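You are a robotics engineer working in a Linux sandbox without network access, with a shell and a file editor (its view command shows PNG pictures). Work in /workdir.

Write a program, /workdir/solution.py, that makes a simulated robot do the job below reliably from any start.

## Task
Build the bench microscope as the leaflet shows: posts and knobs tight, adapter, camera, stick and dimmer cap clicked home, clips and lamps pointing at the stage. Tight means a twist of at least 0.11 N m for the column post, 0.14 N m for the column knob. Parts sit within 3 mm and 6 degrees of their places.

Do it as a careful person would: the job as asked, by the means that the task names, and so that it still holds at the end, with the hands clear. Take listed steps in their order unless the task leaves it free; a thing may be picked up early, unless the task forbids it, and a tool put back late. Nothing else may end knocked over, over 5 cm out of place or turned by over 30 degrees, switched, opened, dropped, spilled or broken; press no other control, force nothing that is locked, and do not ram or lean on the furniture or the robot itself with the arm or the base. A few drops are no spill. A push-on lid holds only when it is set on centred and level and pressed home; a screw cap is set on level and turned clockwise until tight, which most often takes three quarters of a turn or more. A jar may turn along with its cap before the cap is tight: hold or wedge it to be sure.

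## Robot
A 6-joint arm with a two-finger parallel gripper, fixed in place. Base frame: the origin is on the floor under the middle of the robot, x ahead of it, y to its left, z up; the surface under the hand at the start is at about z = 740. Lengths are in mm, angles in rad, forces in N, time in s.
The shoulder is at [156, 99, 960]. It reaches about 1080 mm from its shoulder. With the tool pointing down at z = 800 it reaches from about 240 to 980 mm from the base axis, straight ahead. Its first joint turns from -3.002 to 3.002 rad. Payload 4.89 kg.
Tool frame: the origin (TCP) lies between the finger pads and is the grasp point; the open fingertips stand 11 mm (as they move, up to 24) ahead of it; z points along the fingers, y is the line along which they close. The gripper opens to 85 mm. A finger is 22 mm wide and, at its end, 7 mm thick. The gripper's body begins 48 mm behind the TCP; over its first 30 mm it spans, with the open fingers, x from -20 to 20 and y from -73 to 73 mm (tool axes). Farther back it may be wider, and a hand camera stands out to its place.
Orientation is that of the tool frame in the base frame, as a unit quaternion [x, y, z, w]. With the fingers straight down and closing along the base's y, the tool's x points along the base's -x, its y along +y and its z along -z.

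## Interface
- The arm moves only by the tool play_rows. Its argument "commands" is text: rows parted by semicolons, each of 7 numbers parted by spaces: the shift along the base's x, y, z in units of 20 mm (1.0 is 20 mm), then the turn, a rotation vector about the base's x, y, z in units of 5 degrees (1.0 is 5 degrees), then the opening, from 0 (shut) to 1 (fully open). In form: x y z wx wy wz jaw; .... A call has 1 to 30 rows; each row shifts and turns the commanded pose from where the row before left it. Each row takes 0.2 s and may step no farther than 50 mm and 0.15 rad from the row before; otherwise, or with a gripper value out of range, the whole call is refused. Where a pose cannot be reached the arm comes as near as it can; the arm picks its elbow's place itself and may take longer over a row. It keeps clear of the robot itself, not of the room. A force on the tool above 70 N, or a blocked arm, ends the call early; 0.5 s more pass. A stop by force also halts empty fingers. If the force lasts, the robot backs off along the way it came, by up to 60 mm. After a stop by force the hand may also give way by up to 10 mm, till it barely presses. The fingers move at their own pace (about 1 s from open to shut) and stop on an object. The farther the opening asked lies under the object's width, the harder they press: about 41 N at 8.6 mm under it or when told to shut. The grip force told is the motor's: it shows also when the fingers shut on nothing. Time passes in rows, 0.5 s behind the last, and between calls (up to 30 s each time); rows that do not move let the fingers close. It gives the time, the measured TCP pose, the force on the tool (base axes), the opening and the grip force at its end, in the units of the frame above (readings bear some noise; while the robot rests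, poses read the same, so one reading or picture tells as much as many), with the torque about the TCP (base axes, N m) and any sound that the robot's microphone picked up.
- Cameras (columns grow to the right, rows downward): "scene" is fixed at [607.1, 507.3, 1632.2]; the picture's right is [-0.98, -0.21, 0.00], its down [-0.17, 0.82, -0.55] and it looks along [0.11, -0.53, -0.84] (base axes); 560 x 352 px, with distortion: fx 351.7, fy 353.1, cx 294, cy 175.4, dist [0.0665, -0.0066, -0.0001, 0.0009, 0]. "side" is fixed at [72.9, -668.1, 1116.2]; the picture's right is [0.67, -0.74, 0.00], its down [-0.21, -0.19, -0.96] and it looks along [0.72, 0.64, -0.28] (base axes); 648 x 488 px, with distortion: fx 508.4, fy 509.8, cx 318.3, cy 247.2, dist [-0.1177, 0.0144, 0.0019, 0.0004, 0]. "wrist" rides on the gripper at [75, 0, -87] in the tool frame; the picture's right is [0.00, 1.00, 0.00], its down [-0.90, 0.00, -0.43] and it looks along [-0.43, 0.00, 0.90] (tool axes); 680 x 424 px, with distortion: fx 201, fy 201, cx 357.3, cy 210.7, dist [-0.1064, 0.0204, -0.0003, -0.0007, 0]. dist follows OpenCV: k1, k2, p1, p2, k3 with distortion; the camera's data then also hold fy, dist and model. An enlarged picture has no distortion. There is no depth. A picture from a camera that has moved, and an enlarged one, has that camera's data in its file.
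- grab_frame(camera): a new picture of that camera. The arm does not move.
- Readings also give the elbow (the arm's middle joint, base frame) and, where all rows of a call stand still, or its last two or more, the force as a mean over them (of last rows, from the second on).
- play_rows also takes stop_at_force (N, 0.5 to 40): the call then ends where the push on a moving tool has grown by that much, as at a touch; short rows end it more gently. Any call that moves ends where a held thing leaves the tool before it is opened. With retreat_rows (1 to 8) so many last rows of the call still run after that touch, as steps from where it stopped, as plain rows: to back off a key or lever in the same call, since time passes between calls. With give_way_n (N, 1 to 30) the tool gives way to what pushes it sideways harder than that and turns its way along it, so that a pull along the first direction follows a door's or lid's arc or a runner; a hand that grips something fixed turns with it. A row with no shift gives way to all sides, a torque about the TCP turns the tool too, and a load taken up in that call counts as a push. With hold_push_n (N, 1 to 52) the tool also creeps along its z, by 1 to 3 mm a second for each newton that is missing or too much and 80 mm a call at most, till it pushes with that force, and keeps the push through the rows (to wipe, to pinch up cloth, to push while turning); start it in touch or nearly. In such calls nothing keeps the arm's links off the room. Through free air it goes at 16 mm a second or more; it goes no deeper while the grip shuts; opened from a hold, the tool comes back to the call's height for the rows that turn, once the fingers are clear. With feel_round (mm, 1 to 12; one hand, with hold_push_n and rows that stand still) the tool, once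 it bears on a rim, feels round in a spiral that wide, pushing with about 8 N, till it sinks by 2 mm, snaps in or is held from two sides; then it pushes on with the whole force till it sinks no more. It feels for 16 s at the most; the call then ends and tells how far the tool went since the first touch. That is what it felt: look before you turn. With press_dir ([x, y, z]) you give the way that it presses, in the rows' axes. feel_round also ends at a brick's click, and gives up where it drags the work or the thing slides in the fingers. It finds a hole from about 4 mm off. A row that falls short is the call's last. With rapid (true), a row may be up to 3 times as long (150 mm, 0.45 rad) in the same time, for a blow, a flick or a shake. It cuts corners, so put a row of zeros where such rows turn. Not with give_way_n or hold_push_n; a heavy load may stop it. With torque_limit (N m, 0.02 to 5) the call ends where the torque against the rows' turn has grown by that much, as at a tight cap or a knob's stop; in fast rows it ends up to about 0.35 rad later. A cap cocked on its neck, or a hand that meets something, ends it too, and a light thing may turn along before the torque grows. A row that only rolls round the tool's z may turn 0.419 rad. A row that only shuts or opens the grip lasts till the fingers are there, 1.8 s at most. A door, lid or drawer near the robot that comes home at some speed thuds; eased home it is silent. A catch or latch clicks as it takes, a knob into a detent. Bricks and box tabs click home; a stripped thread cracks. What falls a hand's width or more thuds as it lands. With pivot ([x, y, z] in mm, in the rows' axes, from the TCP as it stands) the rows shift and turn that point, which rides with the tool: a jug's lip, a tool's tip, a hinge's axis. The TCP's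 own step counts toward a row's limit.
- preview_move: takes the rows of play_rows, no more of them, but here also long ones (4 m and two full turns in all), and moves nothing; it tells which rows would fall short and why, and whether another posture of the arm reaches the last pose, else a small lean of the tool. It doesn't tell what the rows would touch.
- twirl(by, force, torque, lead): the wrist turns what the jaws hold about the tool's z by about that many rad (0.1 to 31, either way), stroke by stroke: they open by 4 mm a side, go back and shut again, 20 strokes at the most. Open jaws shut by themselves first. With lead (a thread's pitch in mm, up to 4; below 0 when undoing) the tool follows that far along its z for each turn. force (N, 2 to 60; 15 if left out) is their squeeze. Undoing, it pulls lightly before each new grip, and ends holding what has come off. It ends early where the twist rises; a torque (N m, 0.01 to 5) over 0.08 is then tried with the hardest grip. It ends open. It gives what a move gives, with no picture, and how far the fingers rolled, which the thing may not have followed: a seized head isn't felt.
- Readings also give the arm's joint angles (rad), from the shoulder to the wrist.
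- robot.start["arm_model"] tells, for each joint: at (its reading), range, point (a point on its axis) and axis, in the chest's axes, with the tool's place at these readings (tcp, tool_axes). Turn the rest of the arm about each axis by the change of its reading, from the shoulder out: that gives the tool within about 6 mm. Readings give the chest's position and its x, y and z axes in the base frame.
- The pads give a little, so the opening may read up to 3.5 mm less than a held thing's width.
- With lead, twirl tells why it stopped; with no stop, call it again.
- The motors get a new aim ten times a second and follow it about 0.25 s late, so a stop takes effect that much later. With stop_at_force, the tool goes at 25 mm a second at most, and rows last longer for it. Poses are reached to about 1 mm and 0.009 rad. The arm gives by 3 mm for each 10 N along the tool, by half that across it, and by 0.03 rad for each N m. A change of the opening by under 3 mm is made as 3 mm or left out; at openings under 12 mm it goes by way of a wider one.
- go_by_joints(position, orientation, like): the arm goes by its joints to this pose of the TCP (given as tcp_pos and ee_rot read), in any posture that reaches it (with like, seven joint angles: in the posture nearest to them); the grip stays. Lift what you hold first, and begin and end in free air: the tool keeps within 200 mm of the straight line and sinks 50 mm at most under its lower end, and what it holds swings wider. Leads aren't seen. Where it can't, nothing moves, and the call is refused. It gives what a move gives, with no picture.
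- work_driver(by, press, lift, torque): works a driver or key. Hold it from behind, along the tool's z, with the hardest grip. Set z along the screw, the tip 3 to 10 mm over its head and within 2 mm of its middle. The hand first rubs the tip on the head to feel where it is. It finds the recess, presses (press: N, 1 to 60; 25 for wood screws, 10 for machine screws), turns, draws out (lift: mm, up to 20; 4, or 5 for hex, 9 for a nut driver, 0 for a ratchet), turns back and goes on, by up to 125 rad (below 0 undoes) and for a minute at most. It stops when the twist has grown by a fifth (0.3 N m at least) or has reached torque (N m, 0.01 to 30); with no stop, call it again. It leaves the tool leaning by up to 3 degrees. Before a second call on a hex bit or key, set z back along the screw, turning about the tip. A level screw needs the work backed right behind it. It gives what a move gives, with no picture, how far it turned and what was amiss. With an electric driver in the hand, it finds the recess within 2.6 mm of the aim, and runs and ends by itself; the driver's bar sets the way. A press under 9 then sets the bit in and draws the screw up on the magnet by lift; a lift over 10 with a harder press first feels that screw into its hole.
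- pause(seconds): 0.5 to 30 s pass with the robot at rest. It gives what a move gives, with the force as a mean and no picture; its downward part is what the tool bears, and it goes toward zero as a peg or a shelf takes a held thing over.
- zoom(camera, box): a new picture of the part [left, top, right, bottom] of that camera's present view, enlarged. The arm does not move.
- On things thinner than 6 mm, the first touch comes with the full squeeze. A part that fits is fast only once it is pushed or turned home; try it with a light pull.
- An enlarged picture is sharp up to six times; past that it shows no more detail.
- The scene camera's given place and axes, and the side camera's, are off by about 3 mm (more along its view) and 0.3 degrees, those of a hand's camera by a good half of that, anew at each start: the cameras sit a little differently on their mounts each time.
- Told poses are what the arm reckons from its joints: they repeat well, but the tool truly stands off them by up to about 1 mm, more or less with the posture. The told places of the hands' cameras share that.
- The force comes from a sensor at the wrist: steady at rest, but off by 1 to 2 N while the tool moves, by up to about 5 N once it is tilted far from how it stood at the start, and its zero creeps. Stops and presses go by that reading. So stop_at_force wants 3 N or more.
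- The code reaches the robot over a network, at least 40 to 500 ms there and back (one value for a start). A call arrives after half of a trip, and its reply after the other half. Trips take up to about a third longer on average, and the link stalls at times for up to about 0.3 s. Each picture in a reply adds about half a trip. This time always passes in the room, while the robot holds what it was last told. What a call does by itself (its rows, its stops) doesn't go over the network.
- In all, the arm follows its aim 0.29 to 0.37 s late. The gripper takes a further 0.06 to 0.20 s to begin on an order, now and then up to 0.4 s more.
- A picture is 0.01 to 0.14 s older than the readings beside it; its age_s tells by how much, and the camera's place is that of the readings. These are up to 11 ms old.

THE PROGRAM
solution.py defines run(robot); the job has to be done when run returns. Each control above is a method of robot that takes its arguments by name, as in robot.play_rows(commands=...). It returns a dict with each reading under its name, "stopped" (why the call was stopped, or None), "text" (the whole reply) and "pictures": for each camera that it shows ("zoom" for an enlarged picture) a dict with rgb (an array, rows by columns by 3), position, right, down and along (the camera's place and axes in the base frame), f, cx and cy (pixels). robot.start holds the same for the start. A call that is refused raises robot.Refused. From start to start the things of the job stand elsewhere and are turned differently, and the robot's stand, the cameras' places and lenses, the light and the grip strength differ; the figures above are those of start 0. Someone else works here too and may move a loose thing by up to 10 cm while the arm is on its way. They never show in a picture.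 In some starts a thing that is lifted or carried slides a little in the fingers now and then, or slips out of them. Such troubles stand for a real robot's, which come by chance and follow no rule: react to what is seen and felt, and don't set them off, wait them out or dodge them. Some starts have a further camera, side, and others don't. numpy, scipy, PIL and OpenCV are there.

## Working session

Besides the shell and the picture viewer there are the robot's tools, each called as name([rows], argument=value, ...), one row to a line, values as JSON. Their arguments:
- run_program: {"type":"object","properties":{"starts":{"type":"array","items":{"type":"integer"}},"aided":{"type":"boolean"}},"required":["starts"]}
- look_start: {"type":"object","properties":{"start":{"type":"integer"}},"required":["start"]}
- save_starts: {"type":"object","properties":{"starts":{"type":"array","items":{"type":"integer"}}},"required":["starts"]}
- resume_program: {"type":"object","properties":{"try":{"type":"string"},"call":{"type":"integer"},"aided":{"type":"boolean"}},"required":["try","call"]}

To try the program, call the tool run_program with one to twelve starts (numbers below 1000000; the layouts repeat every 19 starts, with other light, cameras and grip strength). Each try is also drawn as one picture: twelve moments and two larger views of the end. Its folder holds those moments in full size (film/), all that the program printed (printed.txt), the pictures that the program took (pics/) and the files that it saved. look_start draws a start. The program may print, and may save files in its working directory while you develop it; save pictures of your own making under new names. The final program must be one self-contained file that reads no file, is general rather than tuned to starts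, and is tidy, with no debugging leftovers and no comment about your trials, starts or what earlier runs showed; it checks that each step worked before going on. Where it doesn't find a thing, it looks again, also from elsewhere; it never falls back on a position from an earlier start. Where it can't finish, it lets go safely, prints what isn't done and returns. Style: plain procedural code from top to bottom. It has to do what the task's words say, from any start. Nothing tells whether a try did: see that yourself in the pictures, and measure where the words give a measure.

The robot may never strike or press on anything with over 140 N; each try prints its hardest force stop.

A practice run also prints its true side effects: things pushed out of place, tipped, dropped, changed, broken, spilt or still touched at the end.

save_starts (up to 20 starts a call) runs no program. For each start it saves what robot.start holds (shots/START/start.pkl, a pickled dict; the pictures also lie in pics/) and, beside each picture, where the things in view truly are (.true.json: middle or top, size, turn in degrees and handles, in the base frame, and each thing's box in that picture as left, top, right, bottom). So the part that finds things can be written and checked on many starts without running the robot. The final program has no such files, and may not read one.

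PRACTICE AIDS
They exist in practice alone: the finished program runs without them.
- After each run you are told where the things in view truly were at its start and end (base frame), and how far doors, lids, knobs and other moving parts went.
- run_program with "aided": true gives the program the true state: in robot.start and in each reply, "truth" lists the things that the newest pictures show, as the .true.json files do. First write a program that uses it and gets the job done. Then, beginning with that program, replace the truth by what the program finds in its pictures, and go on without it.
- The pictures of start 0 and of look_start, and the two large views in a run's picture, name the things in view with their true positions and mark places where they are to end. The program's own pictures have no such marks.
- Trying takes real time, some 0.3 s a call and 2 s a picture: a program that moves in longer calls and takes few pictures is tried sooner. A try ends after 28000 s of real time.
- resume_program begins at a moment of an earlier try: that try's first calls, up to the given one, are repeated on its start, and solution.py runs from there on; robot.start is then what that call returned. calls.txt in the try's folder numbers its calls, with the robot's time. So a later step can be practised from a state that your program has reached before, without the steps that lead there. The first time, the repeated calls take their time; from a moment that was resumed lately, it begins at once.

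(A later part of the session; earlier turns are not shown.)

```bash
cd /workdir/dev; cat 35_vision.py 36_search.py
```

```text
# ---------------------------------------------------------------- matching parts to pictures

SIDES = directions(140)
EDGE_SAMPLES, SKIN_SAMPLES = 40, 16
LOOSE, LEVEL = vec(10, 10, 10, 20, 20, 20), vec(10, 10, 10, 1, 1, 20)


def camera_pose(picture):
    u, _, vt = np.linalg.svd(np.stack([picture['right'], picture['down'], picture['along']], 1))
    return pose(picture['position'], u @ vt)


def view_of(job, picture):
    told = camera_pose(picture)
    return Record(told=told, pose=told @ job.mount_error, f=picture['f'], centre=vec(picture['cx'], picture['cy']),
                  image=cv2.GaussianBlur(picture['rgb'], (0, 0), 0.8), size=vec(*picture['rgb'].shape[1::-1]),
                  hand=Record(kind=Record(solids=gripper(round(job.width))[:7]), pose=job.tool), edges=None)


def project(view, points):
    """Pixel coordinates, and pixels per mm, of points in the base frame."""
    seen = apply(inverse(view.pose), points)
    scale = view.f / np.maximum(seen[..., 2], 5)
    return seen[..., :2] * scale[..., None] + view.centre, scale


def in_picture(view, pixels, border=0):
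    return np.all((pixels > border) & (pixels < view.size - 2 - border), -1)


def frames(view, points, radius):
    """Whether balls of a radius round the points reach into the picture."""
    pixels, scale = project(view, points)
    return in_picture(view, pixels, -radius * scale[..., None])


def colour_table(mat):
    """How well each of 32 x 32 x 32 colours fits each stuff, given the colour of the mat."""
    cube = np.stack(np.meshgrid(*[np.arange(4, 256, 8, dtype=np.float32)] * 3, indexing='ij'), -1).reshape(-1, 3)
    table = np.zeros((len(STUFFS), len(cube)), np.float32)
    for row, (tints, dim, bright) in zip(table, COLOURS.values()):
        for tint in tints:
            for light in np.geomspace(dim, bright, 16):
                expected = np.minimum(mat * tint * light, 252)
                tolerance = 0.025 + 0.1 * math.log(max(tint) / min(tint)) + 3 / (expected.mean() + 25)
                ratio = np.log((cube + 25) / (expected + 25).astype(np.float32))
                level = ratio.mean(1)
                misfit = np.sum((ratio - level[:, None]) ** 2, 1) / tolerance ** 2 + (level / 0.12) ** 2
                np.maximum(row, np.exp(-0.5 * misfit), out=row)
    table[STUFFS.index('any')] = 0.5
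    return np.minimum(1.3 * table, 1)


def find_edges(view):
    """Makes a view's half-size maps of colours and of the distances to sharp edges of each direction."""
    soft = np.log(view.image.astype(np.float32) + 25) * 1000
    dx, dy = cv2.Sobel(soft, cv2.CV_32F, 1, 0), cv2.Sobel(soft, cv2.CV_32F, 0, 1)
    edges = cv2.Canny(dx.astype(np.int16), dy.astype(np.int16), 110, 240, L2gradient=True)
    slope = np.sqrt(np.max(dx * dx + dy * dy, 2))
    edges[slope < 4.0 * cv2.medianBlur((slope / 4).clip(0, 255).astype(np.uint8), 11) + 80] = 0
    _, chain, stats, _ = cv2.connectedComponentsWithStats(edges)
    rows, cols = np.nonzero((edges > 0) & (stats[chain, cv2.CC_STAT_AREA] > 6))
    dx, dy = dx[rows, cols], dy[rows, cols]
    along = np.arctan2(dx, -dy)[np.arange(len(rows)), np.argmax(dx * dx + dy * dy, 1)] * 8 / math.pi
    small = (view.image[::2, ::2] >> 3).astype(np.uint16)
    view.colours = small[..., 0] << 10 | small[..., 1] << 5 | small[..., 2]
    view.edges = np.empty((8, *view.colours.shape), np.uint8)
    for k in range(8):
        blank = np.ones(view.colours.shape, np.uint8)
        alike = np.abs(wrapped(along - k, 8)) < 1
        blank[rows[alike] // 2, cols[alike] // 2] = 0
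        view.edges[k] = 4 * np.minimum(cv2.distanceTransform(blank, cv2.DIST_L2, 3), 63)


def prepare(view, things, under=()):
    """Maps what things cover in a view, and the distance to edges that neither they nor what lies under them account for."""
    if view.edges is None:
        find_edges(view)
    view.covered, known = np.zeros((2, *view.colours.shape), np.uint8)
    for thing in [view.hand, *things, *under]:
        for body in thing.kind.solids:
            pixels = project(view, apply(thing.pose, body.corners))[0].clip(-9000, 9000)
            hull = cv2.convexHull(np.round(pixels / 2).astype(np.int32))
            cv2.polylines(known, [hull], True, 1, 4)
            if thing not in under:
                cv2.fillConvexPoly(view.covered, hull, 1)
    view.covered[[0, -1]] = view.covered[:, [0, -1]] = 1
    view.nearest = cv2.distanceTransform((view.edges.min(0) > 0) | view.covered | known, cv2.DIST_L2, 3)


def cells(view, cols, rows):
    """Flat indices of pixels in the half-size maps; what lies outside lands on their covered rim."""
    height, width = view.colours.shape
    return (rows / 2).clip(0, height - 1).astype(np.int32) * width + (cols / 2).clip(0, width - 1).astype(np.int32)


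def sight(kind, side, stride):
    """Edge points, points a step along those edges and skin points, as seen from one side; and the skin's stuffs."""
    if (side, stride) not in kind.sights:
        eye = kind.middle + 250 * SIDES[side]
        edges = spread(outline(kind, eye, EDGE_SAMPLES), EDGE_SAMPLES // stride)
        skin = spread(facing(kind, eye, SKIN_SAMPLES), SKIN_SAMPLES // stride)
        points = np.vstack([edges[:, :3], edges[:, :3] + edges[:, 3:6], skin[:, :3]])
        kind.sights[side, stride] = np.vstack([points.T, np.ones(len(points))]).astype(np.float32), skin[:, 6].astype(int)
    return kind.sights[side, stride]


def rate(job, kind, poses, views, slack, stride=1):
    """How well the part fits the prepared views at each pose, from 0 to 1; slack is the misfit allowed."""
    total, weights, count = np.zeros(len(poses)), np.full(len(poses), 0.4), EDGE_SAMPLES // stride
    middles = apply(poses, kind.middle)
    for view in views:
        inside = np.flatnonzero(frames(view, middles, 0.5 * kind.radius))
        lens = np.array([[view.f, 0, view.centre[0]], [0, view.f, view.centre[1]], [0, 0, 1]]) @ inverse(view.pose)[:3]
        for index in np.array_split(inside, len(inside) // 2000 + 1) if len(inside) else []:
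            towards = np.einsum('ki,kij->kj', view.pose[:3, 3] - middles[index], poses[index, :3, :3])
            sides, which = np.unique(np.argmax(towards @ SIDES.T, 1), return_inverse=True)
            points, stuffs = (np.array(column)[which] for column in zip(*[sight(kind, side, stride) for side in sides]))
            cols, rows, depth = np.swapaxes((lens @ poses[index]).astype(np.float32) @ points, 0, 1)
            cols, rows = cols / np.maximum(depth, 5), rows / np.maximum(depth, 5)
            way = np.arctan2(rows[:, count:2 * count] - rows[:, :count], cols[:, count:2 * count] - cols[:, :count])
            edge, skin = cells(view, cols[:, :count], rows[:, :count]), cells(view, cols[:, 2 * count:], rows[:, 2 * count:])
            distance = view.edges.take(((way * (8 / math.pi) + 8.5).astype(np.int32) & 7) * view.colours.size + edge)
            misfit = distance / (2 * float(slack * view.f) / np.maximum(depth[:, :1], 5) + 2)
            free_edge, free_skin = view.covered.take(edge) == 0, view.covered.take(skin) == 0
            edge_fit = np.where(free_edge, np.exp(-0.5 * misfit ** 2), 0.3).mean(1)
            skin_fit = np.where(free_skin, job.colours[stuffs, view.colours.take(skin)], 0.6).mean(1)
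            total[index] += free_edge.mean(1) * edge_fit * (0.25 + 0.75 * skin_fit)
            weights[index] += free_edge.mean(1)
    return total / weights


def climb(job, kind, poses, views, steps, freedom=np.ones(6), axes=np.eye(3)):
    """Improves each pose by random trials of shrinking size; returns the poses, best first, and their ratings."""
    for step in steps:
        moves = job.random.normal(size=(len(poses), 36, 6)) * freedom * step * job.random.uniform(0.3, 1, (36, 1))
        moves[:, 0] = 0
        turns = Rotation.from_rotvec(moves[..., 3:].reshape(-1, 3) @ axes.T * (1.5 / kind.radius)).as_matrix()
        trials = nudged(poses[:, None], moves[..., :3] @ axes.T, turns.reshape(len(poses), 36, 3, 3), kind.middle)
        ratings = rate(job, kind, trials.reshape(-1, 4, 4), views, step).reshape(len(poses), 36)
        poses, ratings = trials[np.arange(len(poses)), ratings.argmax(1)], ratings.max(1)
    order = np.argsort(-ratings)
    return poses[order], ratings[order]


def nudged(poses, shift, rotation, about):
    """The poses shifted, and turned about a point of the part."""
    turned = rotation @ poses[..., :3, :3]
    return pose(apply(poses, about) + shift - turned @ about, turned)


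def nearest_edges(view, pixels, normals, reach):
    """Offsets, along the normals, to the best edges within reach (pixels), and how clear those are."""
    step = max(0.5, reach / 10)
    offsets = np.arange(-math.ceil(reach / step) - 2, math.ceil(reach / step) + 3) * step
    lines = pixels[:, None] + offsets[:, None] * normals[:, None]
    profile = sum(cv2.remap(view.image, (lines + side * normals[:, None, ::-1] * (1, -1)).astype(np.float32), None,
                            cv2.INTER_LINEAR).astype(np.float32) for side in (-1.5, 0, 1.5)) / 3
    slope = np.linalg.norm(profile[:, 2:] - profile[:, :-2], axis=2) / (profile.mean((1, 2))[:, None] + 30)
    before, here, after = slope[:, :-2], slope[:, 1:-1], slope[:, 2:]
    clear = np.where((here >= before) & (here > after), here ** 2 / (here ** 2 + (0.1 * step) ** 2), 0)
    best = np.arange(len(pixels)), np.argmax(clear * np.exp(-(offsets[2:-2] / reach) ** 2), 1)
    between = 0.5 * (before - after)[best] / np.minimum((before - 2 * here + after)[best], -1e-9)
    return offsets[2:-2][best[1]] + step * between.clip(-1, 1), clear[best]


def in_sight(view, points, others):
    """Which points show in the view, with neither the hand nor other things before them."""
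    shows = in_picture(view, project(view, points)[0], 4)
    for other in [view.hand, *others]:
        back = inverse(other.pose)
        shows[shows] = ~hidden(other.kind.solids, apply(back, points[shows]), apply(back, view.pose[:3, 3]),
                               0.8 if other is view.hand else -0.4)
    return shows


def refine(job, kind, start, views, others, reaches=(3, 2, 1.2, 0.8, 0.6), doubt=LOOSE, axes=np.eye(3), calibrate=False):
    """Fits the part's edges to those in the views, by least squares.

    doubt tells how far (mm, degrees) the pose may differ from the start along the axes. Each view may
    shift a little, as the arm's readings do. With calibrate the camera's seat on the hand is fitted too.
    """
    views = [view for view in views if frames(view, apply(start, kind.middle), 0.7 * kind.radius)]
    place, state = start, np.zeros(12 + 3 * len(views))
    prior = np.diag(np.r_[doubt[:3], np.radians(doubt[3:]), vec(4, 4, 6, 0.01, 0.01, 0.01) * (1 if calibrate else 1e-4),
                          np.full(3 * len(views), 0.35)] ** -2)
    prior[:3, :3], prior[3:6, 3:6] = axes @ prior[:3, :3] @ axes.T, axes @ prior[3:6, 3:6] @ axes.T
    others = [other for other in others if may_hide(other, kind, start, views)]
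    for number, reach in enumerate(reaches):
        if number % 2 == 0:
            samples = [outline(kind, apply(inverse(place), view.pose[:3, 3]), 130) for view in views]
            shown = [in_sight(view, apply(place, rows[:, :3]), others) for view, rows in zip(views, samples)]
        rows = []
        for k, view in enumerate(views):
            if shown[k].sum() > 5:
                slopes, misses, clear, sigma = edge_equations(view, kind, place, samples[k][shown[k]], reach,
                                                              state[6:12], state[12 + 3 * k:15 + 3 * k])
                block_row = np.zeros((len(misses), len(state)))
                block_row[:, :12], block_row[:, 12 + 3 * k:15 + 3 * k] = slopes, -slopes[:, :3]
                rows.append((block_row, misses, clear, sigma))
        if not rows:
            return Record(kind=kind, pose=start, edges=0.0, colour=0.0, quality=0.0, shown=0.0)
        slopes, misses, clear, sigma = (np.concatenate(column) for column in zip(*rows))
        change = np.zeros(len(state))
        for _ in range(4):
            weight = 0.15 * clear / sigma ** 2 / (1 + ((misses - slopes @ change) / (0.3 * reach + sigma)) ** 2) ** 2
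            change = np.linalg.solve(slopes.T @ (slopes * weight[:, None]) + prior, slopes.T @ (weight * misses) - prior @ state)
        state += change
        place = nudged(place, change[:3], Rotation.from_rotvec(change[3:6]).as_matrix(), kind.middle)
    edges = np.mean(clear * np.exp(-0.5 * ((misses - slopes @ change) / (1.3 * sigma)) ** 2))
    colour = colour_fit(job, kind, place, views, others)
    return Record(kind=kind, pose=place, edges=edges, colour=colour, quality=edges * (0.25 + 0.75 * colour),
                  shown=sum(s.mean() for s in shown if len(s)),
                  mount_change=pose(state[6:9], Rotation.from_rotvec(state[9:12]).as_matrix()))


def edge_equations(view, kind, place, samples, reach, mount_change, shift):
    """For edge samples: how their images move with part and camera, and how far off the edges are (mm)."""
    camera = shifted(view.pose @ pose(mount_change[:3], Rotation.from_rotvec(mount_change[3:]).as_matrix()), shift)
    points = apply(place, samples[:, :3])
    seen = apply(inverse(camera), points)
    way = samples[:, 3:6] @ place[:3, :3].T @ camera[:3, :3]
    flat, scale = seen[:, :2] / seen[:, 2:], view.f / seen[:, 2]
    normals = unit(way[:, :2] - flat * way[:, 2:])[:, ::-1] * (1, -1)
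    offsets, clear = nearest_edges(view, flat * view.f + view.centre, normals, max(2, reach * scale.mean()))
    across = np.column_stack([normals, -np.sum(normals * flat, 1)])
    outward = across @ camera[:3, :3].T
    slopes = np.hstack([outward, np.cross(points - apply(place, kind.middle), outward), -across, -np.cross(seen, across)])
    return slopes, offsets / scale, clear, 0.15 + 0.4 / scale


def may_hide(other, kind, place, views):
    """Whether another thing lies near enough to a line of sight on the part to hide some of it."""
    target, between = apply(place, kind.middle), apply(other.pose, other.kind.middle)
    ways = unit(np.reshape([view.pose[:3, 3] for view in views], (-1, 3)) - target)
    nearest = target + np.maximum(ways @ (between - target), 0)[:, None] * ways
    return np.any(np.linalg.norm(nearest - between, axis=1) < kind.radius + other.kind.radius)


def colour_fit(job, kind, place, views, others):
    fits = [np.zeros(1)]
    for view in views:
        skin = facing(kind, apply(inverse(place), view.pose[:3, 3]), 40, 0.25)
        skin = skin[in_sight(view, apply(place, skin[:, :3]), others) & (skin[:, 6] != STUFFS.index('any'))]
        cols, rows = np.round(project(view, apply(place, skin[:, :3]))[0]).astype(int).T
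        fits.append(job.colours[skin[:, 6].astype(int), (view.image[rows, cols] >> 3) @ np.array([1024, 32, 1])])
    return np.concatenate(fits).mean()


# ---------------------------------------------------------------- searching for parts

def ground(job, points):
    """The height of table, mat or base plate under each point."""
    height = np.full(points.shape[:-1], float(job.table))
    for slab in job.slabs:
        local = (points[..., :2] - slab.pose[:2, 3]) @ slab.pose[:2, :2]
        height[np.all(np.abs(local) < slab.kind.corners[:, :2].max(0), -1)] = slab.pose[2, 3]
    return height


def middle_of(thing):
    return apply(thing.pose, thing.kind.middle)


def grid(middle, half_x, half_y, spacing):
    xs, ys = np.meshgrid(np.arange(-half_x, half_x + 0.1, spacing), np.arange(-half_y, half_y + 0.1, spacing), indexing='ij')
    return np.stack([xs.ravel(), ys.ravel(), np.zeros(xs.size)], 1) + middle


def resting(kind, down, step=15):
    """The rotations of a part that lies with the given direction down."""
    period = kind.period if abs(down[2]) > 0.999 else 360
    return turn(Z, np.arange(0, max(period, 1), step)) @ rotation_onto(down, -Z)


def promise(job, key, points, views):
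    """How well the prepared views agree that a solid is at each point: its colour there, and an edge nearby."""
    total, count = np.zeros(len(points)), np.full(len(points), 0.5)
    left, reach = np.arange(len(points)), np.median(np.ptp(key.corners, axis=0)) / 2 + 2
    for view in views:
        pixels, scale = project(view, points[left])
        index = cells(view, *pixels.T)
        free = view.covered.ravel()[index] == 0
        edged = view.nearest.ravel()[index] < reach * scale / 2
        total[left] += free * edged * job.colours[STUFFS.index(key.stuff), view.colours.ravel()[index]]
        count[left] += free
        left = left[count[left] - 2 * total[left] < 2.5]
    return total / count


def distinct(kind, poses, apart, limit):
    """The first poses that differ from one another by some mm."""
    marks = kind.middle + kind.radius * np.array([Z, -Z, X] if kind.period == 360 else [Z, -Z])
    marks, kept = apply(poses, marks), []
    left = np.arange(len(poses))
    while len(left) and len(kept) < limit:
        kept.append(left[0])
        left = left[np.linalg.norm(marks[left] - marks[left[0]], axis=2).max(1) > apart]
    return poses[kept]


def first_guesses(job, kind, patch, views, effort):
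    """Poses at which a part would rest within a patch (middle, half sizes) and roughly match the views."""
    spacing = np.clip(kind.radius / 12, 2.5, 6)
    keys, guesses = grid(*patch, spacing), []
    levels = ground(job, keys)
    for down, perch in [(-Z, perch) for perch in kind.perches] + [(down, 0) for down in kind.rests[1:]]:
        rotations = resting(kind, down)
        keys[:, 2] = levels + perch + np.max((kind.corners - kind.key.middle) @ down)
        fit = promise(job, kind.key, keys, views)
        seeds = np.argsort(-fit)[:min(np.sum(fit > 0.5 - 0.05 * effort), 20000 * effort // len(rotations))]
        poses = pose(keys[seeds, None] - rotations @ kind.key.middle, rotations).reshape(-1, 4, 4)
        for stride, kept in ((4, 2000 * effort), (1, 600 * effort)):
            poses = poses[np.argsort(-rate(job, kind, poses, views, 1.2 * spacing, stride))[:kept]]
        poses = distinct(kind, poses, 0.4 * kind.radius, 4 + 4 * effort)
        if len(poses):
            guesses.extend(climb(job, kind, poses, views, (spacing, 2), vec(1, 1, 0.3, 0.1, 0.1, 1))[0])
    return guesses


def look_alikes(kind, place):
    """The poses that are easily mistaken for this one."""
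    turns = [turn(X, 180)] + [turn(Z, 90), turn(Y, 180)] * (kind.period > 0) + [turn(Z, 180)] * (kind.period == 360)
    return np.array([place @ pose(about - rotation @ about, rotation)
                     for rotation in turns for about in (kind.key.middle, kind.middle)])


def strewn_fits(job, kind, poses, views, others, reach=5, swing=14):
    """The best fits from starts that are strewn, by some mm and degrees, round the given poses."""
    moves = job.random.normal(size=(6000, 6))
    turns = Rotation.from_rotvec(moves[:, 3:] * swing, degrees=True).as_matrix()
    poses = nudged(job.random.choice(poses, len(moves)), moves[:, :3] * reach * (1, 1, 0.5), turns, kind.middle)
    poses = distinct(kind, poses[np.argsort(-rate(job, kind, poses, views, 3))[:300]], 0.15 * kind.radius, 16)
    poses = climb(job, kind, poses, views, (3, 2.5, 2, 1.5, 1))[0]
    return [refine(job, kind, place, views, others) for place in distinct(kind, poses, 3, 4)]


def search(job, kind, patch, views, others, hints=(), effort=1):
    """The best fit of a kind of part within a patch of the bench, or None."""
    under = job.slabs[:1] + [other for other in others if not other.kind.grips and kind.key.stuff not in ('cream', 'metal', 'grey')]
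    for view in views:
        prepare(view, [other for other in others if other not in under], under)
    fits = [refine(job, kind, hint, views, others, doubt=doubt) for hint in hints for doubt in (LOOSE, LEVEL)]
    guesses = [] if any(belief(job, fit, others) > 0.55 for fit in fits) else first_guesses(job, kind, patch, views, effort)
    if guesses:
        poses, ratings = climb(job, kind, np.array(guesses), views, (2.5, 2))
        poses, ratings = climb(job, kind, poses[:12 + 4 * effort], views, (2, 1.5, 1))
        fits += [refine(job, kind, place, views, others) for place in distinct(kind, poses[ratings > 0.7 * ratings[0]], 4, 6)]
    if job.step and kind is job.step.kind and np.all(np.abs(goal_of(job, job.step)[:2, 3] - patch[0][:2]) < patch[1:]):
        poses = goal_poses(job, job.step).poses
        home = poses[np.argmax(rate(job, kind, poses, views, 2))]
        fits += [refine(job, kind, home, views, others, doubt=doubt) for doubt in (LOOSE, LEVEL)]
        if max(belief(job, fit, others) for fit in fits) < 0.55:
            heights = np.outer(np.linspace(0, job.step.mouth + 2, 7), Z)
            fits += strewn_fits(job, kind, shifted(poses[:, None], heights).reshape(-1, 4, 4), views, others)
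    best = max(fits, key=lambda fit: belief(job, fit, others), default=None)
    if best is None or belief(job, best, others) == 0:
        return None
    poses, ratings = climb(job, kind, look_alikes(kind, best.pose), views, (1.5, 1))
    close = ratings > 0.75 * rate(job, kind, best.pose[None], views, 1)
    fits = [best] + [refine(job, kind, place, views, others) for place in poses[close][:4]]
    best = max(fits, key=lambda fit: belief(job, fit, others))
    best.belief = belief(job, best, others)
    return best


def belief(job, fit, others):
    """A fit's quality, lessened if little of it was seen, if it does not rest on anything or if it has misled before."""
    misled = sum(old.kind is fit.kind and np.linalg.norm(middle_of(old) - middle_of(fit)) < 10 for old in job.mirages)
    for step in job.steps:
        if step.kind is fit.kind and (step is job.step or step.done and step.part not in others):
            aside, up, tilt, _ = misfit(job, step, fit.pose)
            if aside < 12 and -4 < up < step.mouth + 6 and tilt < 40:
                return fit.quality * min(fit.shown / 0.5, 1) * (1 if engaged(job, step, fit.pose) else 0.8 * 0.85 ** misled)
    corners = apply(fit.pose, fit.kind.corners)
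    height = np.min(corners[:, 2] - ground(job, corners))
    if fit.shown < 0.7 or height < -9 or any(overlap(fit, other) for other in others):
        return 0
    footing = max(math.exp(-0.5 * ((height - perch) / 2.5) ** 2) for perch in fit.kind.perches)
    return fit.quality * (0.65 + 0.35 * footing) * fit.shown / (fit.shown + 0.25) * 0.7 ** misled


def overlap(a, b):
    if np.linalg.norm(middle_of(a) - middle_of(b)) > a.kind.radius + b.kind.radius:
        return False
    depth = depth_outside(b.kind.solids, apply(inverse(b.pose) @ a.pose, a.kind.skin[::5, :3]))
    return np.mean(depth < 0.5) > 0.3
```

```bash
cd /workdir/dev; cat 45_room.py 55_look.py
```

```text
# ---------------------------------------------------------------- the room that the hand needs

# The hand always comes and goes straight down and up, so maps of heights (1 mm cells) tell where it fits.
MAP_HALF = vec(420, 620)
MARGINS, MARGIN_COSTS = (1, 3, 7, 14), vec(1.5, 0.6, 0.25)
LINK_SKIN = 62 * directions(120)[60:]


def map_cells(job, points):
    cell = (points[..., :2] - job.map_middle + MAP_HALF).clip(0, 2 * MAP_HALF - 1).astype(int)
    return cell[..., 0] * int(2 * MAP_HALF[1]) + cell[..., 1]


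def map_points(job, spacing):
    """The middles of the map's cells, if these were some mm wide."""
    points = grid(vec(*job.map_middle, 0), *(MAP_HALF - spacing / 2), spacing)
    return points.reshape(*(2 * MAP_HALF / spacing).astype(int), 3)


def heap(job, heights, points):
    np.maximum.at(heights.reshape(-1), map_cells(job, points), points[:, 2])


def room(job, but=None):
    """For each cell of the map, the height of what is within each margin of it; one thing may be left out."""
    things = [thing for thing in job.things if thing is not but]
    key = [thing.pose.tobytes() for thing in things]
    if job.room is None or job.room.key != key or job.room.floor is not job.floor:
        heights, layers = job.floor.copy(), []
        heap(job, heights, np.vstack([np.zeros((0, 3))] + [apply(thing.pose, thing.kind.points) for thing in things]))
        for margin in range(1, MARGINS[-1] + 1):
            heights = cv2.dilate(heights, cv2.getStructuringElement(cv2.MORPH_RECT if margin % 2 else cv2.MORPH_CROSS, (3, 3)))
            if margin in MARGINS:
                layers.append(heights.ravel())
        job.room = Record(key=key, floor=job.floor, layers=np.stack(layers, 1))
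    return job.room.layers


def clutter_heights(job, views):
    """Heights of all that is not a known part: ground, and what no view shows to be empty above it."""
    for view in views:
        prepare(view, job.things)
        view.covered = cv2.dilate(view.covered, np.ones((3, 3), np.uint8))
    bare = job.colours[[STUFFS.index('mat'), STUFFS.index('table')]].max(0) > 0.2
    columns = map_points(job, 4)
    rise = np.zeros(columns.shape[:2], np.float32)
    columns[..., 2] = ground(job, columns)
    growing = np.flatnonzero(np.ones(rise.shape))
    for level in range(4, 200, 4):
        points = columns.reshape(-1, 3)[growing] + level * Z
        empty, filled, framed = np.zeros((3, len(points)))
        for view in views:
            pixels = project(view, points)[0]
            index = cells(view, *pixels.T)
            free, plain = view.covered.take(index) == 0, bare[view.colours.take(index)]
            empty += free & plain
            filled += free & ~plain
            framed += in_picture(view, pixels)
        rise.ravel()[growing[((filled >= 2) | (framed < 2)) & (empty <= 0.2 * filled)]] = level + 2
        growing = growing[rise.ravel()[growing] > level - 10]
    # No view tells the height of what is broad. Beside the mat it is flat, and before the mat it is the floor.
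    taken = cv2.morphologyEx((rise > 0).astype(np.uint8), cv2.MORPH_CLOSE, np.ones((4, 4)))
    broad = cv2.morphologyEx(taken, cv2.MORPH_OPEN, cv2.getStructuringElement(cv2.MORPH_ELLIPSE, (17, 17)))
    by_broad = cv2.dilate(broad, np.ones((9, 9))) > 0
    inward = 4 * cv2.distanceTransform(taken, cv2.DIST_L2, 3) * by_broad
    rise = np.where(by_broad, np.minimum(rise, np.minimum(22 + 0.55 * inward, 70)), rise)
    ahead, left, _ = np.moveaxis(columns - job.slabs[0].pose[:3, 3], -1, 0)
    rise[ahead < np.where(broad, -155, -193)] = 0
    # Behind the mat leans the leaflet, too like the table to be told by colour; next to it cloth is heaped steeply.
    rise = np.maximum(rise, np.where(left > -215, 1.3 * (ahead - 226), np.minimum(3.5 * inward, 165) * (ahead > 205)))
    return (ground(job, map_points(job, 1)) + np.kron(rise, np.ones((4, 4)))).astype(np.float32)


@functools.lru_cache(64)
def hand_points(width, sparse=False):
    """Points all over the hand at an opening; the farther from the fingertips, the more room they claim."""
    random, points = np.random.default_rng(0), []
    for body in gripper(width):
        spacing, extra = (2, 0) if body.middle[2] > -22 else (4, 2) if body.middle[2] > -80 else (9, 6)
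        rows = [body.corners] + [edge_samples(body, spacing * (4 if sparse else 1), random)[:, :3]]
        rows += [] if sparse else [skin_samples(body, 2 * spacing, random)[:, :3]]
        points.append(np.vstack(rows) + extra * unit(np.vstack(rows) - body.middle))
    return np.vstack(points)


def link_points(job, tools):
    """Points on the undersides of the forearm and the wrist joints."""
    elbow, *wrist = arm_points(job.arm, joints_for(job.arm, tools)[0])[:4]
    middles = np.stack([*wrist, 0.75 * wrist[0] + 0.25 * elbow, (wrist[1] + wrist[2]) / 2], -2)
    return (middles[..., None, :] + LINK_SKIN).reshape(*tools.shape[:-2], -1, 3)


def headroom(job, layers, points):
    """How far sets of points are above the map, at each margin."""
    return np.min(points[..., 2:] - layers[map_cells(job, points)], -2)


def crowding(job, layers, points):
    """What it costs that sets of points come near to things; infinite if they would touch."""
    gaps = headroom(job, layers, points)
    cost = 2 / np.maximum(gaps[..., 0], 0.8) + (gaps[..., 1:] < 0.8) @ MARGIN_COSTS
    return np.where(gaps[..., 0] > 0.8, cost, np.inf)


def free_spots(job, layers, count, radius):
    """Places on mat or base plate that are far from everything and easy to reach: rows of x, y, z and a cost."""
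    points = map_points(job, 4)
    points[..., 2] = ground(job, points)
    level = (np.abs(layers[map_cells(job, points), 1] - points[..., 2]) < 1) & (points[..., 2] > job.table)
    spare = 4 * cv2.distanceTransform(level.astype(np.uint8), cv2.DIST_L2, 3) - radius
    costs = 8 / np.maximum(spare + 6, 1) + np.maximum(-spare, 0) + np.abs(np.linalg.norm(points[..., :2], axis=-1) - 660) / 600
    costs[~level] = np.inf
    spots = []
    while len(spots) < count and (not spots or costs.min() < spots[0][3] + 2):
        spots.append(np.r_[points.reshape(-1, 3)[costs.argmin()], costs.min()])
        costs[np.linalg.norm(points - spots[-1][:3], axis=-1) < 45] = np.inf
    return np.array(spots) - (0, 0, 0, spots[0][3])


# ---------------------------------------------------------------- looking

VIEW_WAYS = np.vstack([turn(Z, np.arange(0, 360, 45)) @ turn(Y, 32) @ Z, turn(Y, -5) @ Z])


def picture(job, target, times):
    """An enlarged view, from the wrist camera, of what is around a point."""
    lens, size = job.lens, vec(*job.lens['rgb'].shape[1::-1])
    matrix = np.array([[lens['f'], 0, lens['cx']], [0, lens['fy'], lens['cy']], [0, 0, 1]])
    seen = apply(inverse(job.tool @ job.mount), target[None])
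    pixel = cv2.projectPoints(seen, np.zeros(3), np.zeros(3), matrix, np.array(lens['dist'], float))[0].ravel()
    half = size / 2 / times
    pixel = pixel.clip(half, size - half)
    box = [int(v) for v in (*(pixel - half), *(pixel + half))]
    return view_of(job, job.robot.zoom(camera='wrist', box=box)['pictures']['zoom'])


def picture_of(job, target, radius):
    distance = np.linalg.norm(apply(job.tool, job.mount[:3, 3]) - target)
    return picture(job, target, np.clip(distance / (radius + 12), 1.5, 5.5))


def view_pose(job, target, way, distance, yaw=0):
    """A free pose, within reach, from which the camera sees the target from about the given way; or None."""
    for back in range(0, 300, 30):
        eyes = target + np.outer(distance + np.arange(0, 200, 20), way) - back * unit(target * (1, 1, 0))
        rays = (target - eyes) @ turn(Z, yaw)
        ahead = np.degrees(np.arctan2(rays[:, 0], -rays[:, 2]))
        for pitch in (ahead - ahead.clip(2, 12), ahead + 6):
            rotations = turn(Z, yaw) @ turn(Y, -pitch) @ DOWN
            tools = pose(eyes - rotations @ job.mount[:3, 3], rotations)
            tools = tools[joints_for(job.arm, tools)[1]]
            tools = tools[lift_needed(job, tools, 85) < 0] if len(tools) else tools
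            if len(tools):
                return tools[0]
    return None


def close_views(job, thing, count):
    """Pictures of a thing from nearby, from different sides on which little is in the way."""
    target, marks = middle_of(thing), apply(thing.pose, spread(thing.kind.skin[:, :3], 40))
    near = [other for other in job.things if other is not thing and np.linalg.norm(middle_of(other) - target) < 200]
    tools = [view_pose(job, target, way, 165 + thing.kind.radius) for way in VIEW_WAYS]
    tools = np.array([tool for tool in tools if tool is not None]).reshape(-1, 4, 4)
    eyes, merit, views = apply(tools, job.mount[:3, 3]), np.ones(len(tools)), []
    for k, eye in enumerate(eyes):
        covered = [hidden(other.kind.solids, apply(inverse(other.pose), marks), apply(inverse(other.pose), eye)) for other in near]
        breadth = np.maximum(frontality(thing.kind, apply(inverse(thing.pose), eye)), 0).mean()
        merit[k] = (1.2 - np.mean(np.any(covered, 0))) * math.sqrt(breadth) * 600 / (100 + np.linalg.norm(eye - target))
    for _ in range(min(count, len(tools))):
        ways = np.linalg.norm(tools[:, :3, 3] - job.tool[:3, 3], axis=1)
        k = np.argmax(merit - ways / 2000 + job.random.uniform(0, 0.05, len(merit)))
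        travel(job, tools[k])
        views.append(picture_of(job, target, 1.15 * thing.kind.radius))
        merit = merit * np.minimum(angle_between(eyes - target, eyes[k] - target) / 42, 1)
    return views


def guess_mat_colour(view):
    """The colour that is common in a picture, along with the table's colour as it goes with it."""
    pixels = np.log(view.image[::6, ::6].reshape(-1, 3) + 1.0)
    trials = spread(pixels[pixels.min(1) > 4], 300)
    counts = []
    for wanted in (trials, np.minimum(trials + np.log(1.38 * vec(*COLOURS['table'][0][0])), math.log(256))):
        miss = pixels - wanted[:, None]
        counts.append(np.sum((np.ptp(miss, axis=2) < 0.07) & (np.abs(miss.mean(2)) < 0.15), 1))
    return np.exp(trials[np.argmax(np.minimum(*counts))])


def find_base(job, attempt):
    """Looks over the bench from high up, from one place after another, for the base plate."""
    for x, y in np.roll([(680, -40), (680, 220), (680, -300), (520, -40), (820, -40)], -attempt, 0):
        target = vec(x, y, job.table)
        tool = view_pose(job, target, turn(Y, -10) @ Z, 460)
        if tool is None:
            continue
        travel(job, tool)
        view = picture(job, target, 1.4)
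        job.colours = colour_table(guess_mat_colour(view))
        base = search(job, job.kinds['base'], (target, 200, 260), [view], [])
        if base and base.belief > 0.25:
            base.pose = pose(middle_of(base) * (1, 1, 0) + (job.table + BASE_OVER_TABLE) * Z, turn(Z, heading(base.pose[:3, 0])))
            return base
    raise Mishap('the base plate is nowhere to be seen')


def calibrate(job, views):
    """Fits the base plate, whichever way round it is, and the camera's seat on the hand together."""
    fits = [refine(job, job.base.kind, job.base.pose @ pose(rotation=turn(Z, yaw)), views, [], (8, 6, 4, 3, 2, 1.2, 0.8, 0.6),
                   calibrate=True) for yaw in (0, 90, 180, 270)]
    fit = max(fits, key=lambda fit: fit.edges)
    if fit.edges < 0.5:
        raise Mishap('the base plate is not seen clearly')
    job.mount_error = job.mount_error @ fit.mount_change
    for view in views:
        view.pose = view.told @ job.mount_error
    job.base.pose = pose(fit.pose[:3, 3], turn(Z, heading(fit.pose[:3, 0])))
    job.table = job.base.pose[2, 3] - BASE_OVER_TABLE


def sweep(job):
    """Pictures of the whole bench, row by row."""
    views, offset = [], job.random.uniform(-30, 30, 3) * bool(job.views)
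    for row, x in enumerate((-170, -80, 10, 100, 190)):
        for y in np.arange(-380 + 45 * (row % 2), 440, 180)[::(-1) ** row]:
            target = apply(job.base.pose, vec(x, y, -BASE_OVER_MAT) + offset)
            tool = view_pose(job, target, turn(Y, -8) @ Z, 315)
            if tool is not None:
                travel(job, tool)
                views.append(picture(job, target, 2.2))
    return views


def learn_base(job, attempt):
    """Finds the base plate, learns the camera's seat from it and sweeps the bench around it."""
    job.base = find_base(job, attempt)
    views = []
    for yaw, lean in ((-100, 15), (0, 38), (0, -12), (100, 15)):
        tool = view_pose(job, job.base.pose[:3, 3], turn(Z, yaw) @ turn(Y, -lean) @ Z, 250 + 20 * attempt, yaw)
        if tool is not None:
            travel(job, tool)
            views.append(picture(job, job.base.pose[:3, 3], 2))
    calibrate(job, views)
    job.views = sweep(job)
    calibrate(job, views + job.views)
    job.map_middle, job.things = job.base.pose[:2, 3], [job.base]


def learn_mat(job, attempt):
    """Learns the colours from the mat under the base plate, and finds its edges and the cleaning kit if that is beside it."""
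    around = apply(job.base.pose, grid(-BASE_OVER_MAT * Z, 130, 300, 8))
    spots = [project(view, around[in_sight(view, around, job.things)])[0].astype(int) for view in job.views]
    pixels = np.vstack([view.image[spot[:, 1], spot[:, 0]] for view, spot in zip(job.views, spots)])
    job.colours = colour_table(np.median(pixels, 0))
    starts, flat = pose(grid(-BASE_OVER_MAT * Z, 30 + 30 * attempt, 30 + 60 * attempt, 30)), vec(20, 20, 0.01, 0.01, 0.01, 3)
    fits = [refine(job, job.kinds['mat'], job.base.pose @ start, job.views, job.things, (20, 12, 8, 4, 2, 1), flat)
            for start in starts]
    mat = max(fits, key=lambda fit: fit.edges)
    if mat.edges < 0.25:
        raise Mishap('the mat is not seen clearly')
    beside = shifted(mat.pose, (BASE_OVER_MAT - BASE_OVER_TABLE) * Z)
    kit = refine(job, job.kinds['cleaning kit'], beside, job.views, [], (8, 5, 3, 2), vec(8, 8, 0.01, 0.01, 0.01, 1))
    job.slabs, job.fixtures = [mat, job.base], [job.base] + [kit] * int(kit.edges > 0.19)


def take_stock(job, first=None):
    """Finds all that lies loose in the sweep's pictures, beginning with one kind, and maps the rest.

    What is missing or doubtful after a first round is sought again, harder, with the other things known.
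    """
    before, fixed = job.things, job.fixtures + [step.part for step in job.steps if step.done]
    job.things, patch = list(fixed), (job.base.pose[:3, 3] + 45 * X, 235, 460)
    for effort in (1, 4):
        for kind in sorted(list(job.kinds.values())[3:], key=lambda kind: kind is not first):
            hints = [thing.pose for thing in before if thing.kind is kind]
            job.things = [thing for thing in job.things if thing in fixed or thing.kind is not kind or thing.belief > 0.5]
            for _ in range(kind.count - len(things_of(job, kind.name))):
                fit = search(job, kind, patch, job.views, job.things, hints, effort)
                if fit is None or fit.belief < (0.2 if kind.grips else 0.35):
                    break
                job.things.append(fit)
                if kind.name == 'stage plate' and abs(middle_of(fit)[2] - job.slabs[0].pose[2, 3] - 12) < 3:
                    under = pose(middle_of(fit) - 12 * Z, turn(Z, heading(fit.pose[:3, 0])))
                    job.things.append(Record(kind=job.kinds['stand'], pose=under, belief=1))
        before = job.things
    if job.holders is None:
        job.holders = np.vstack([np.zeros((0, 3))] + [holder_points(job, thing) for thing in job.things
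                                                      if thing.kind.holder and abs(thing.pose[2, 2]) > 0.995])
    job.floor = clutter_heights(job, job.views)
    heap(job, job.floor, job.holders)


def holder_points(job, thing):
    foot = pose((*middle_of(thing)[:2], job.slabs[0].pose[2, 3]), turn(Z, heading(thing.pose[:3, 0])))
    return apply(foot, thing.kind.holder.points)


def follow_base(job):
    """If the sweep's pictures show that the base plate has been moved, moves all that is built on it along."""
    built, old = [job.base] + [step.part for step in job.steps if step.done], job.base.pose
    stays = refine(job, job.base.kind, old, job.views, built[1:], (1, 0.8), vec(0.5, 0.5, 0.01, 0.01, 0.01, 0.3))
    if stays.edges > 0.45:
        return
    whole = kind_of([solid(body.stuff, apply(inverse(old) @ thing.pose, body.corners))
                     for thing in built for body in thing.kind.solids], 0)
    for view in job.views:
        prepare(view, [])
    poses = pose(grid(old[:3, 3], 150, 150, 10)[:, None], turn(Z, np.arange(0, 360, 8))).reshape(-1, 4, 4)
    poses = distinct(whole, poses[np.argsort(-rate(job, whole, poses, job.views, 8))[:3000]], 25, 40)
    poses = climb(job, whole, poses, job.views, (6, 4, 3, 2, 1.5), vec(1, 1, 0, 0, 0, 1))[0][:4]
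    fit = max((refine(job, job.base.kind, place, job.views, [], (4, 3, 2, 1.2, 0.8), vec(10, 10, 0.01, 0.01, 0.01, 10))
               for place in poses), key=lambda fit: fit.edges)
    if fit.edges > stays.edges + 0.1:
        for thing in built:
            thing.pose = fit.pose @ inverse(old) @ thing.pose


def survey(job, first):
    job.views, job.stale = sweep(job), False
    follow_base(job)
    take_stock(job, first)


def things_of(job, name):
    return [thing for thing in job.things if thing.kind.name == name]


def others_than(job, thing):
    return [other for other in job.things if other is not thing]


def squared_up(job, fit, views, others):
    """The fit of a part that seems to stand upright, made exactly so if the views agree."""
    if fit.kind.reversible and fit.pose[2, 2] < -0.5:
        fit.pose = fit.pose @ pose(2 * fit.kind.middle, turn(X, 180))
    if angle_between(fit.pose[:3, 2], Z) > 4:
        return fit.pose
    place = nudged(fit.pose, 0, rotation_onto(fit.pose[:3, 2], Z), fit.kind.key.middle)
    upright = refine(job, fit.kind, place, views, others, (1.5, 1, 0.7, 0.5), vec(1, 1, 1, 0.01, 0.01, 2))
    return upright.pose if upright.edges > 0.9 * fit.edges else fit.pose


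def inspect(job, thing, count=3):
    """Looks closely at a part and corrects its pose; tells whether it is there."""
    others = others_than(job, thing)
    for count in (count, 3):
        views = close_views(job, thing, count)
        fit = search(job, thing.kind, (apply(thing.pose, thing.kind.key.middle), 25, 25), views, others, [thing.pose])
        if fit is None or fit.belief < 0.22:
            return False
        moved = np.linalg.norm(middle_of(fit) - middle_of(thing))
        thing.pose, thing.belief = squared_up(job, fit, views, others), fit.belief
        if moved < 12 and fit.belief > 0.38:
            break
    return fit.belief > 0.3


def locate(job, step, wanted):
    """A part for the step, freshly seen: one that has fallen on the base plate, else the wanted one if it gave no trouble."""
    def preference(thing):
        trouble = sum(np.linalg.norm(failed[:3, 3] - middle_of(thing)) < thing.kind.radius + 20 for failed in job.failures)
        on_base = ground(job, middle_of(thing)[None])[0] > job.base.pose[2, 3] - 1
        return engaged(job, step, thing.pose), 4 * on_base - trouble, thing is wanted, thing.belief

    for _ in range(4):
        if job.stale:
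            survey(job, step.kind)
        used = [other.part for other in job.steps if other.done]
        loose = [thing for thing in job.things if thing.kind is step.kind and thing not in used]
        if loose:
            thing = max(loose, key=preference)
            if inspect(job, thing, 2 if engaged(job, step, thing.pose) else 3):
                return thing
            job.mirages.append(thing)
        job.stale = True
    return None
```

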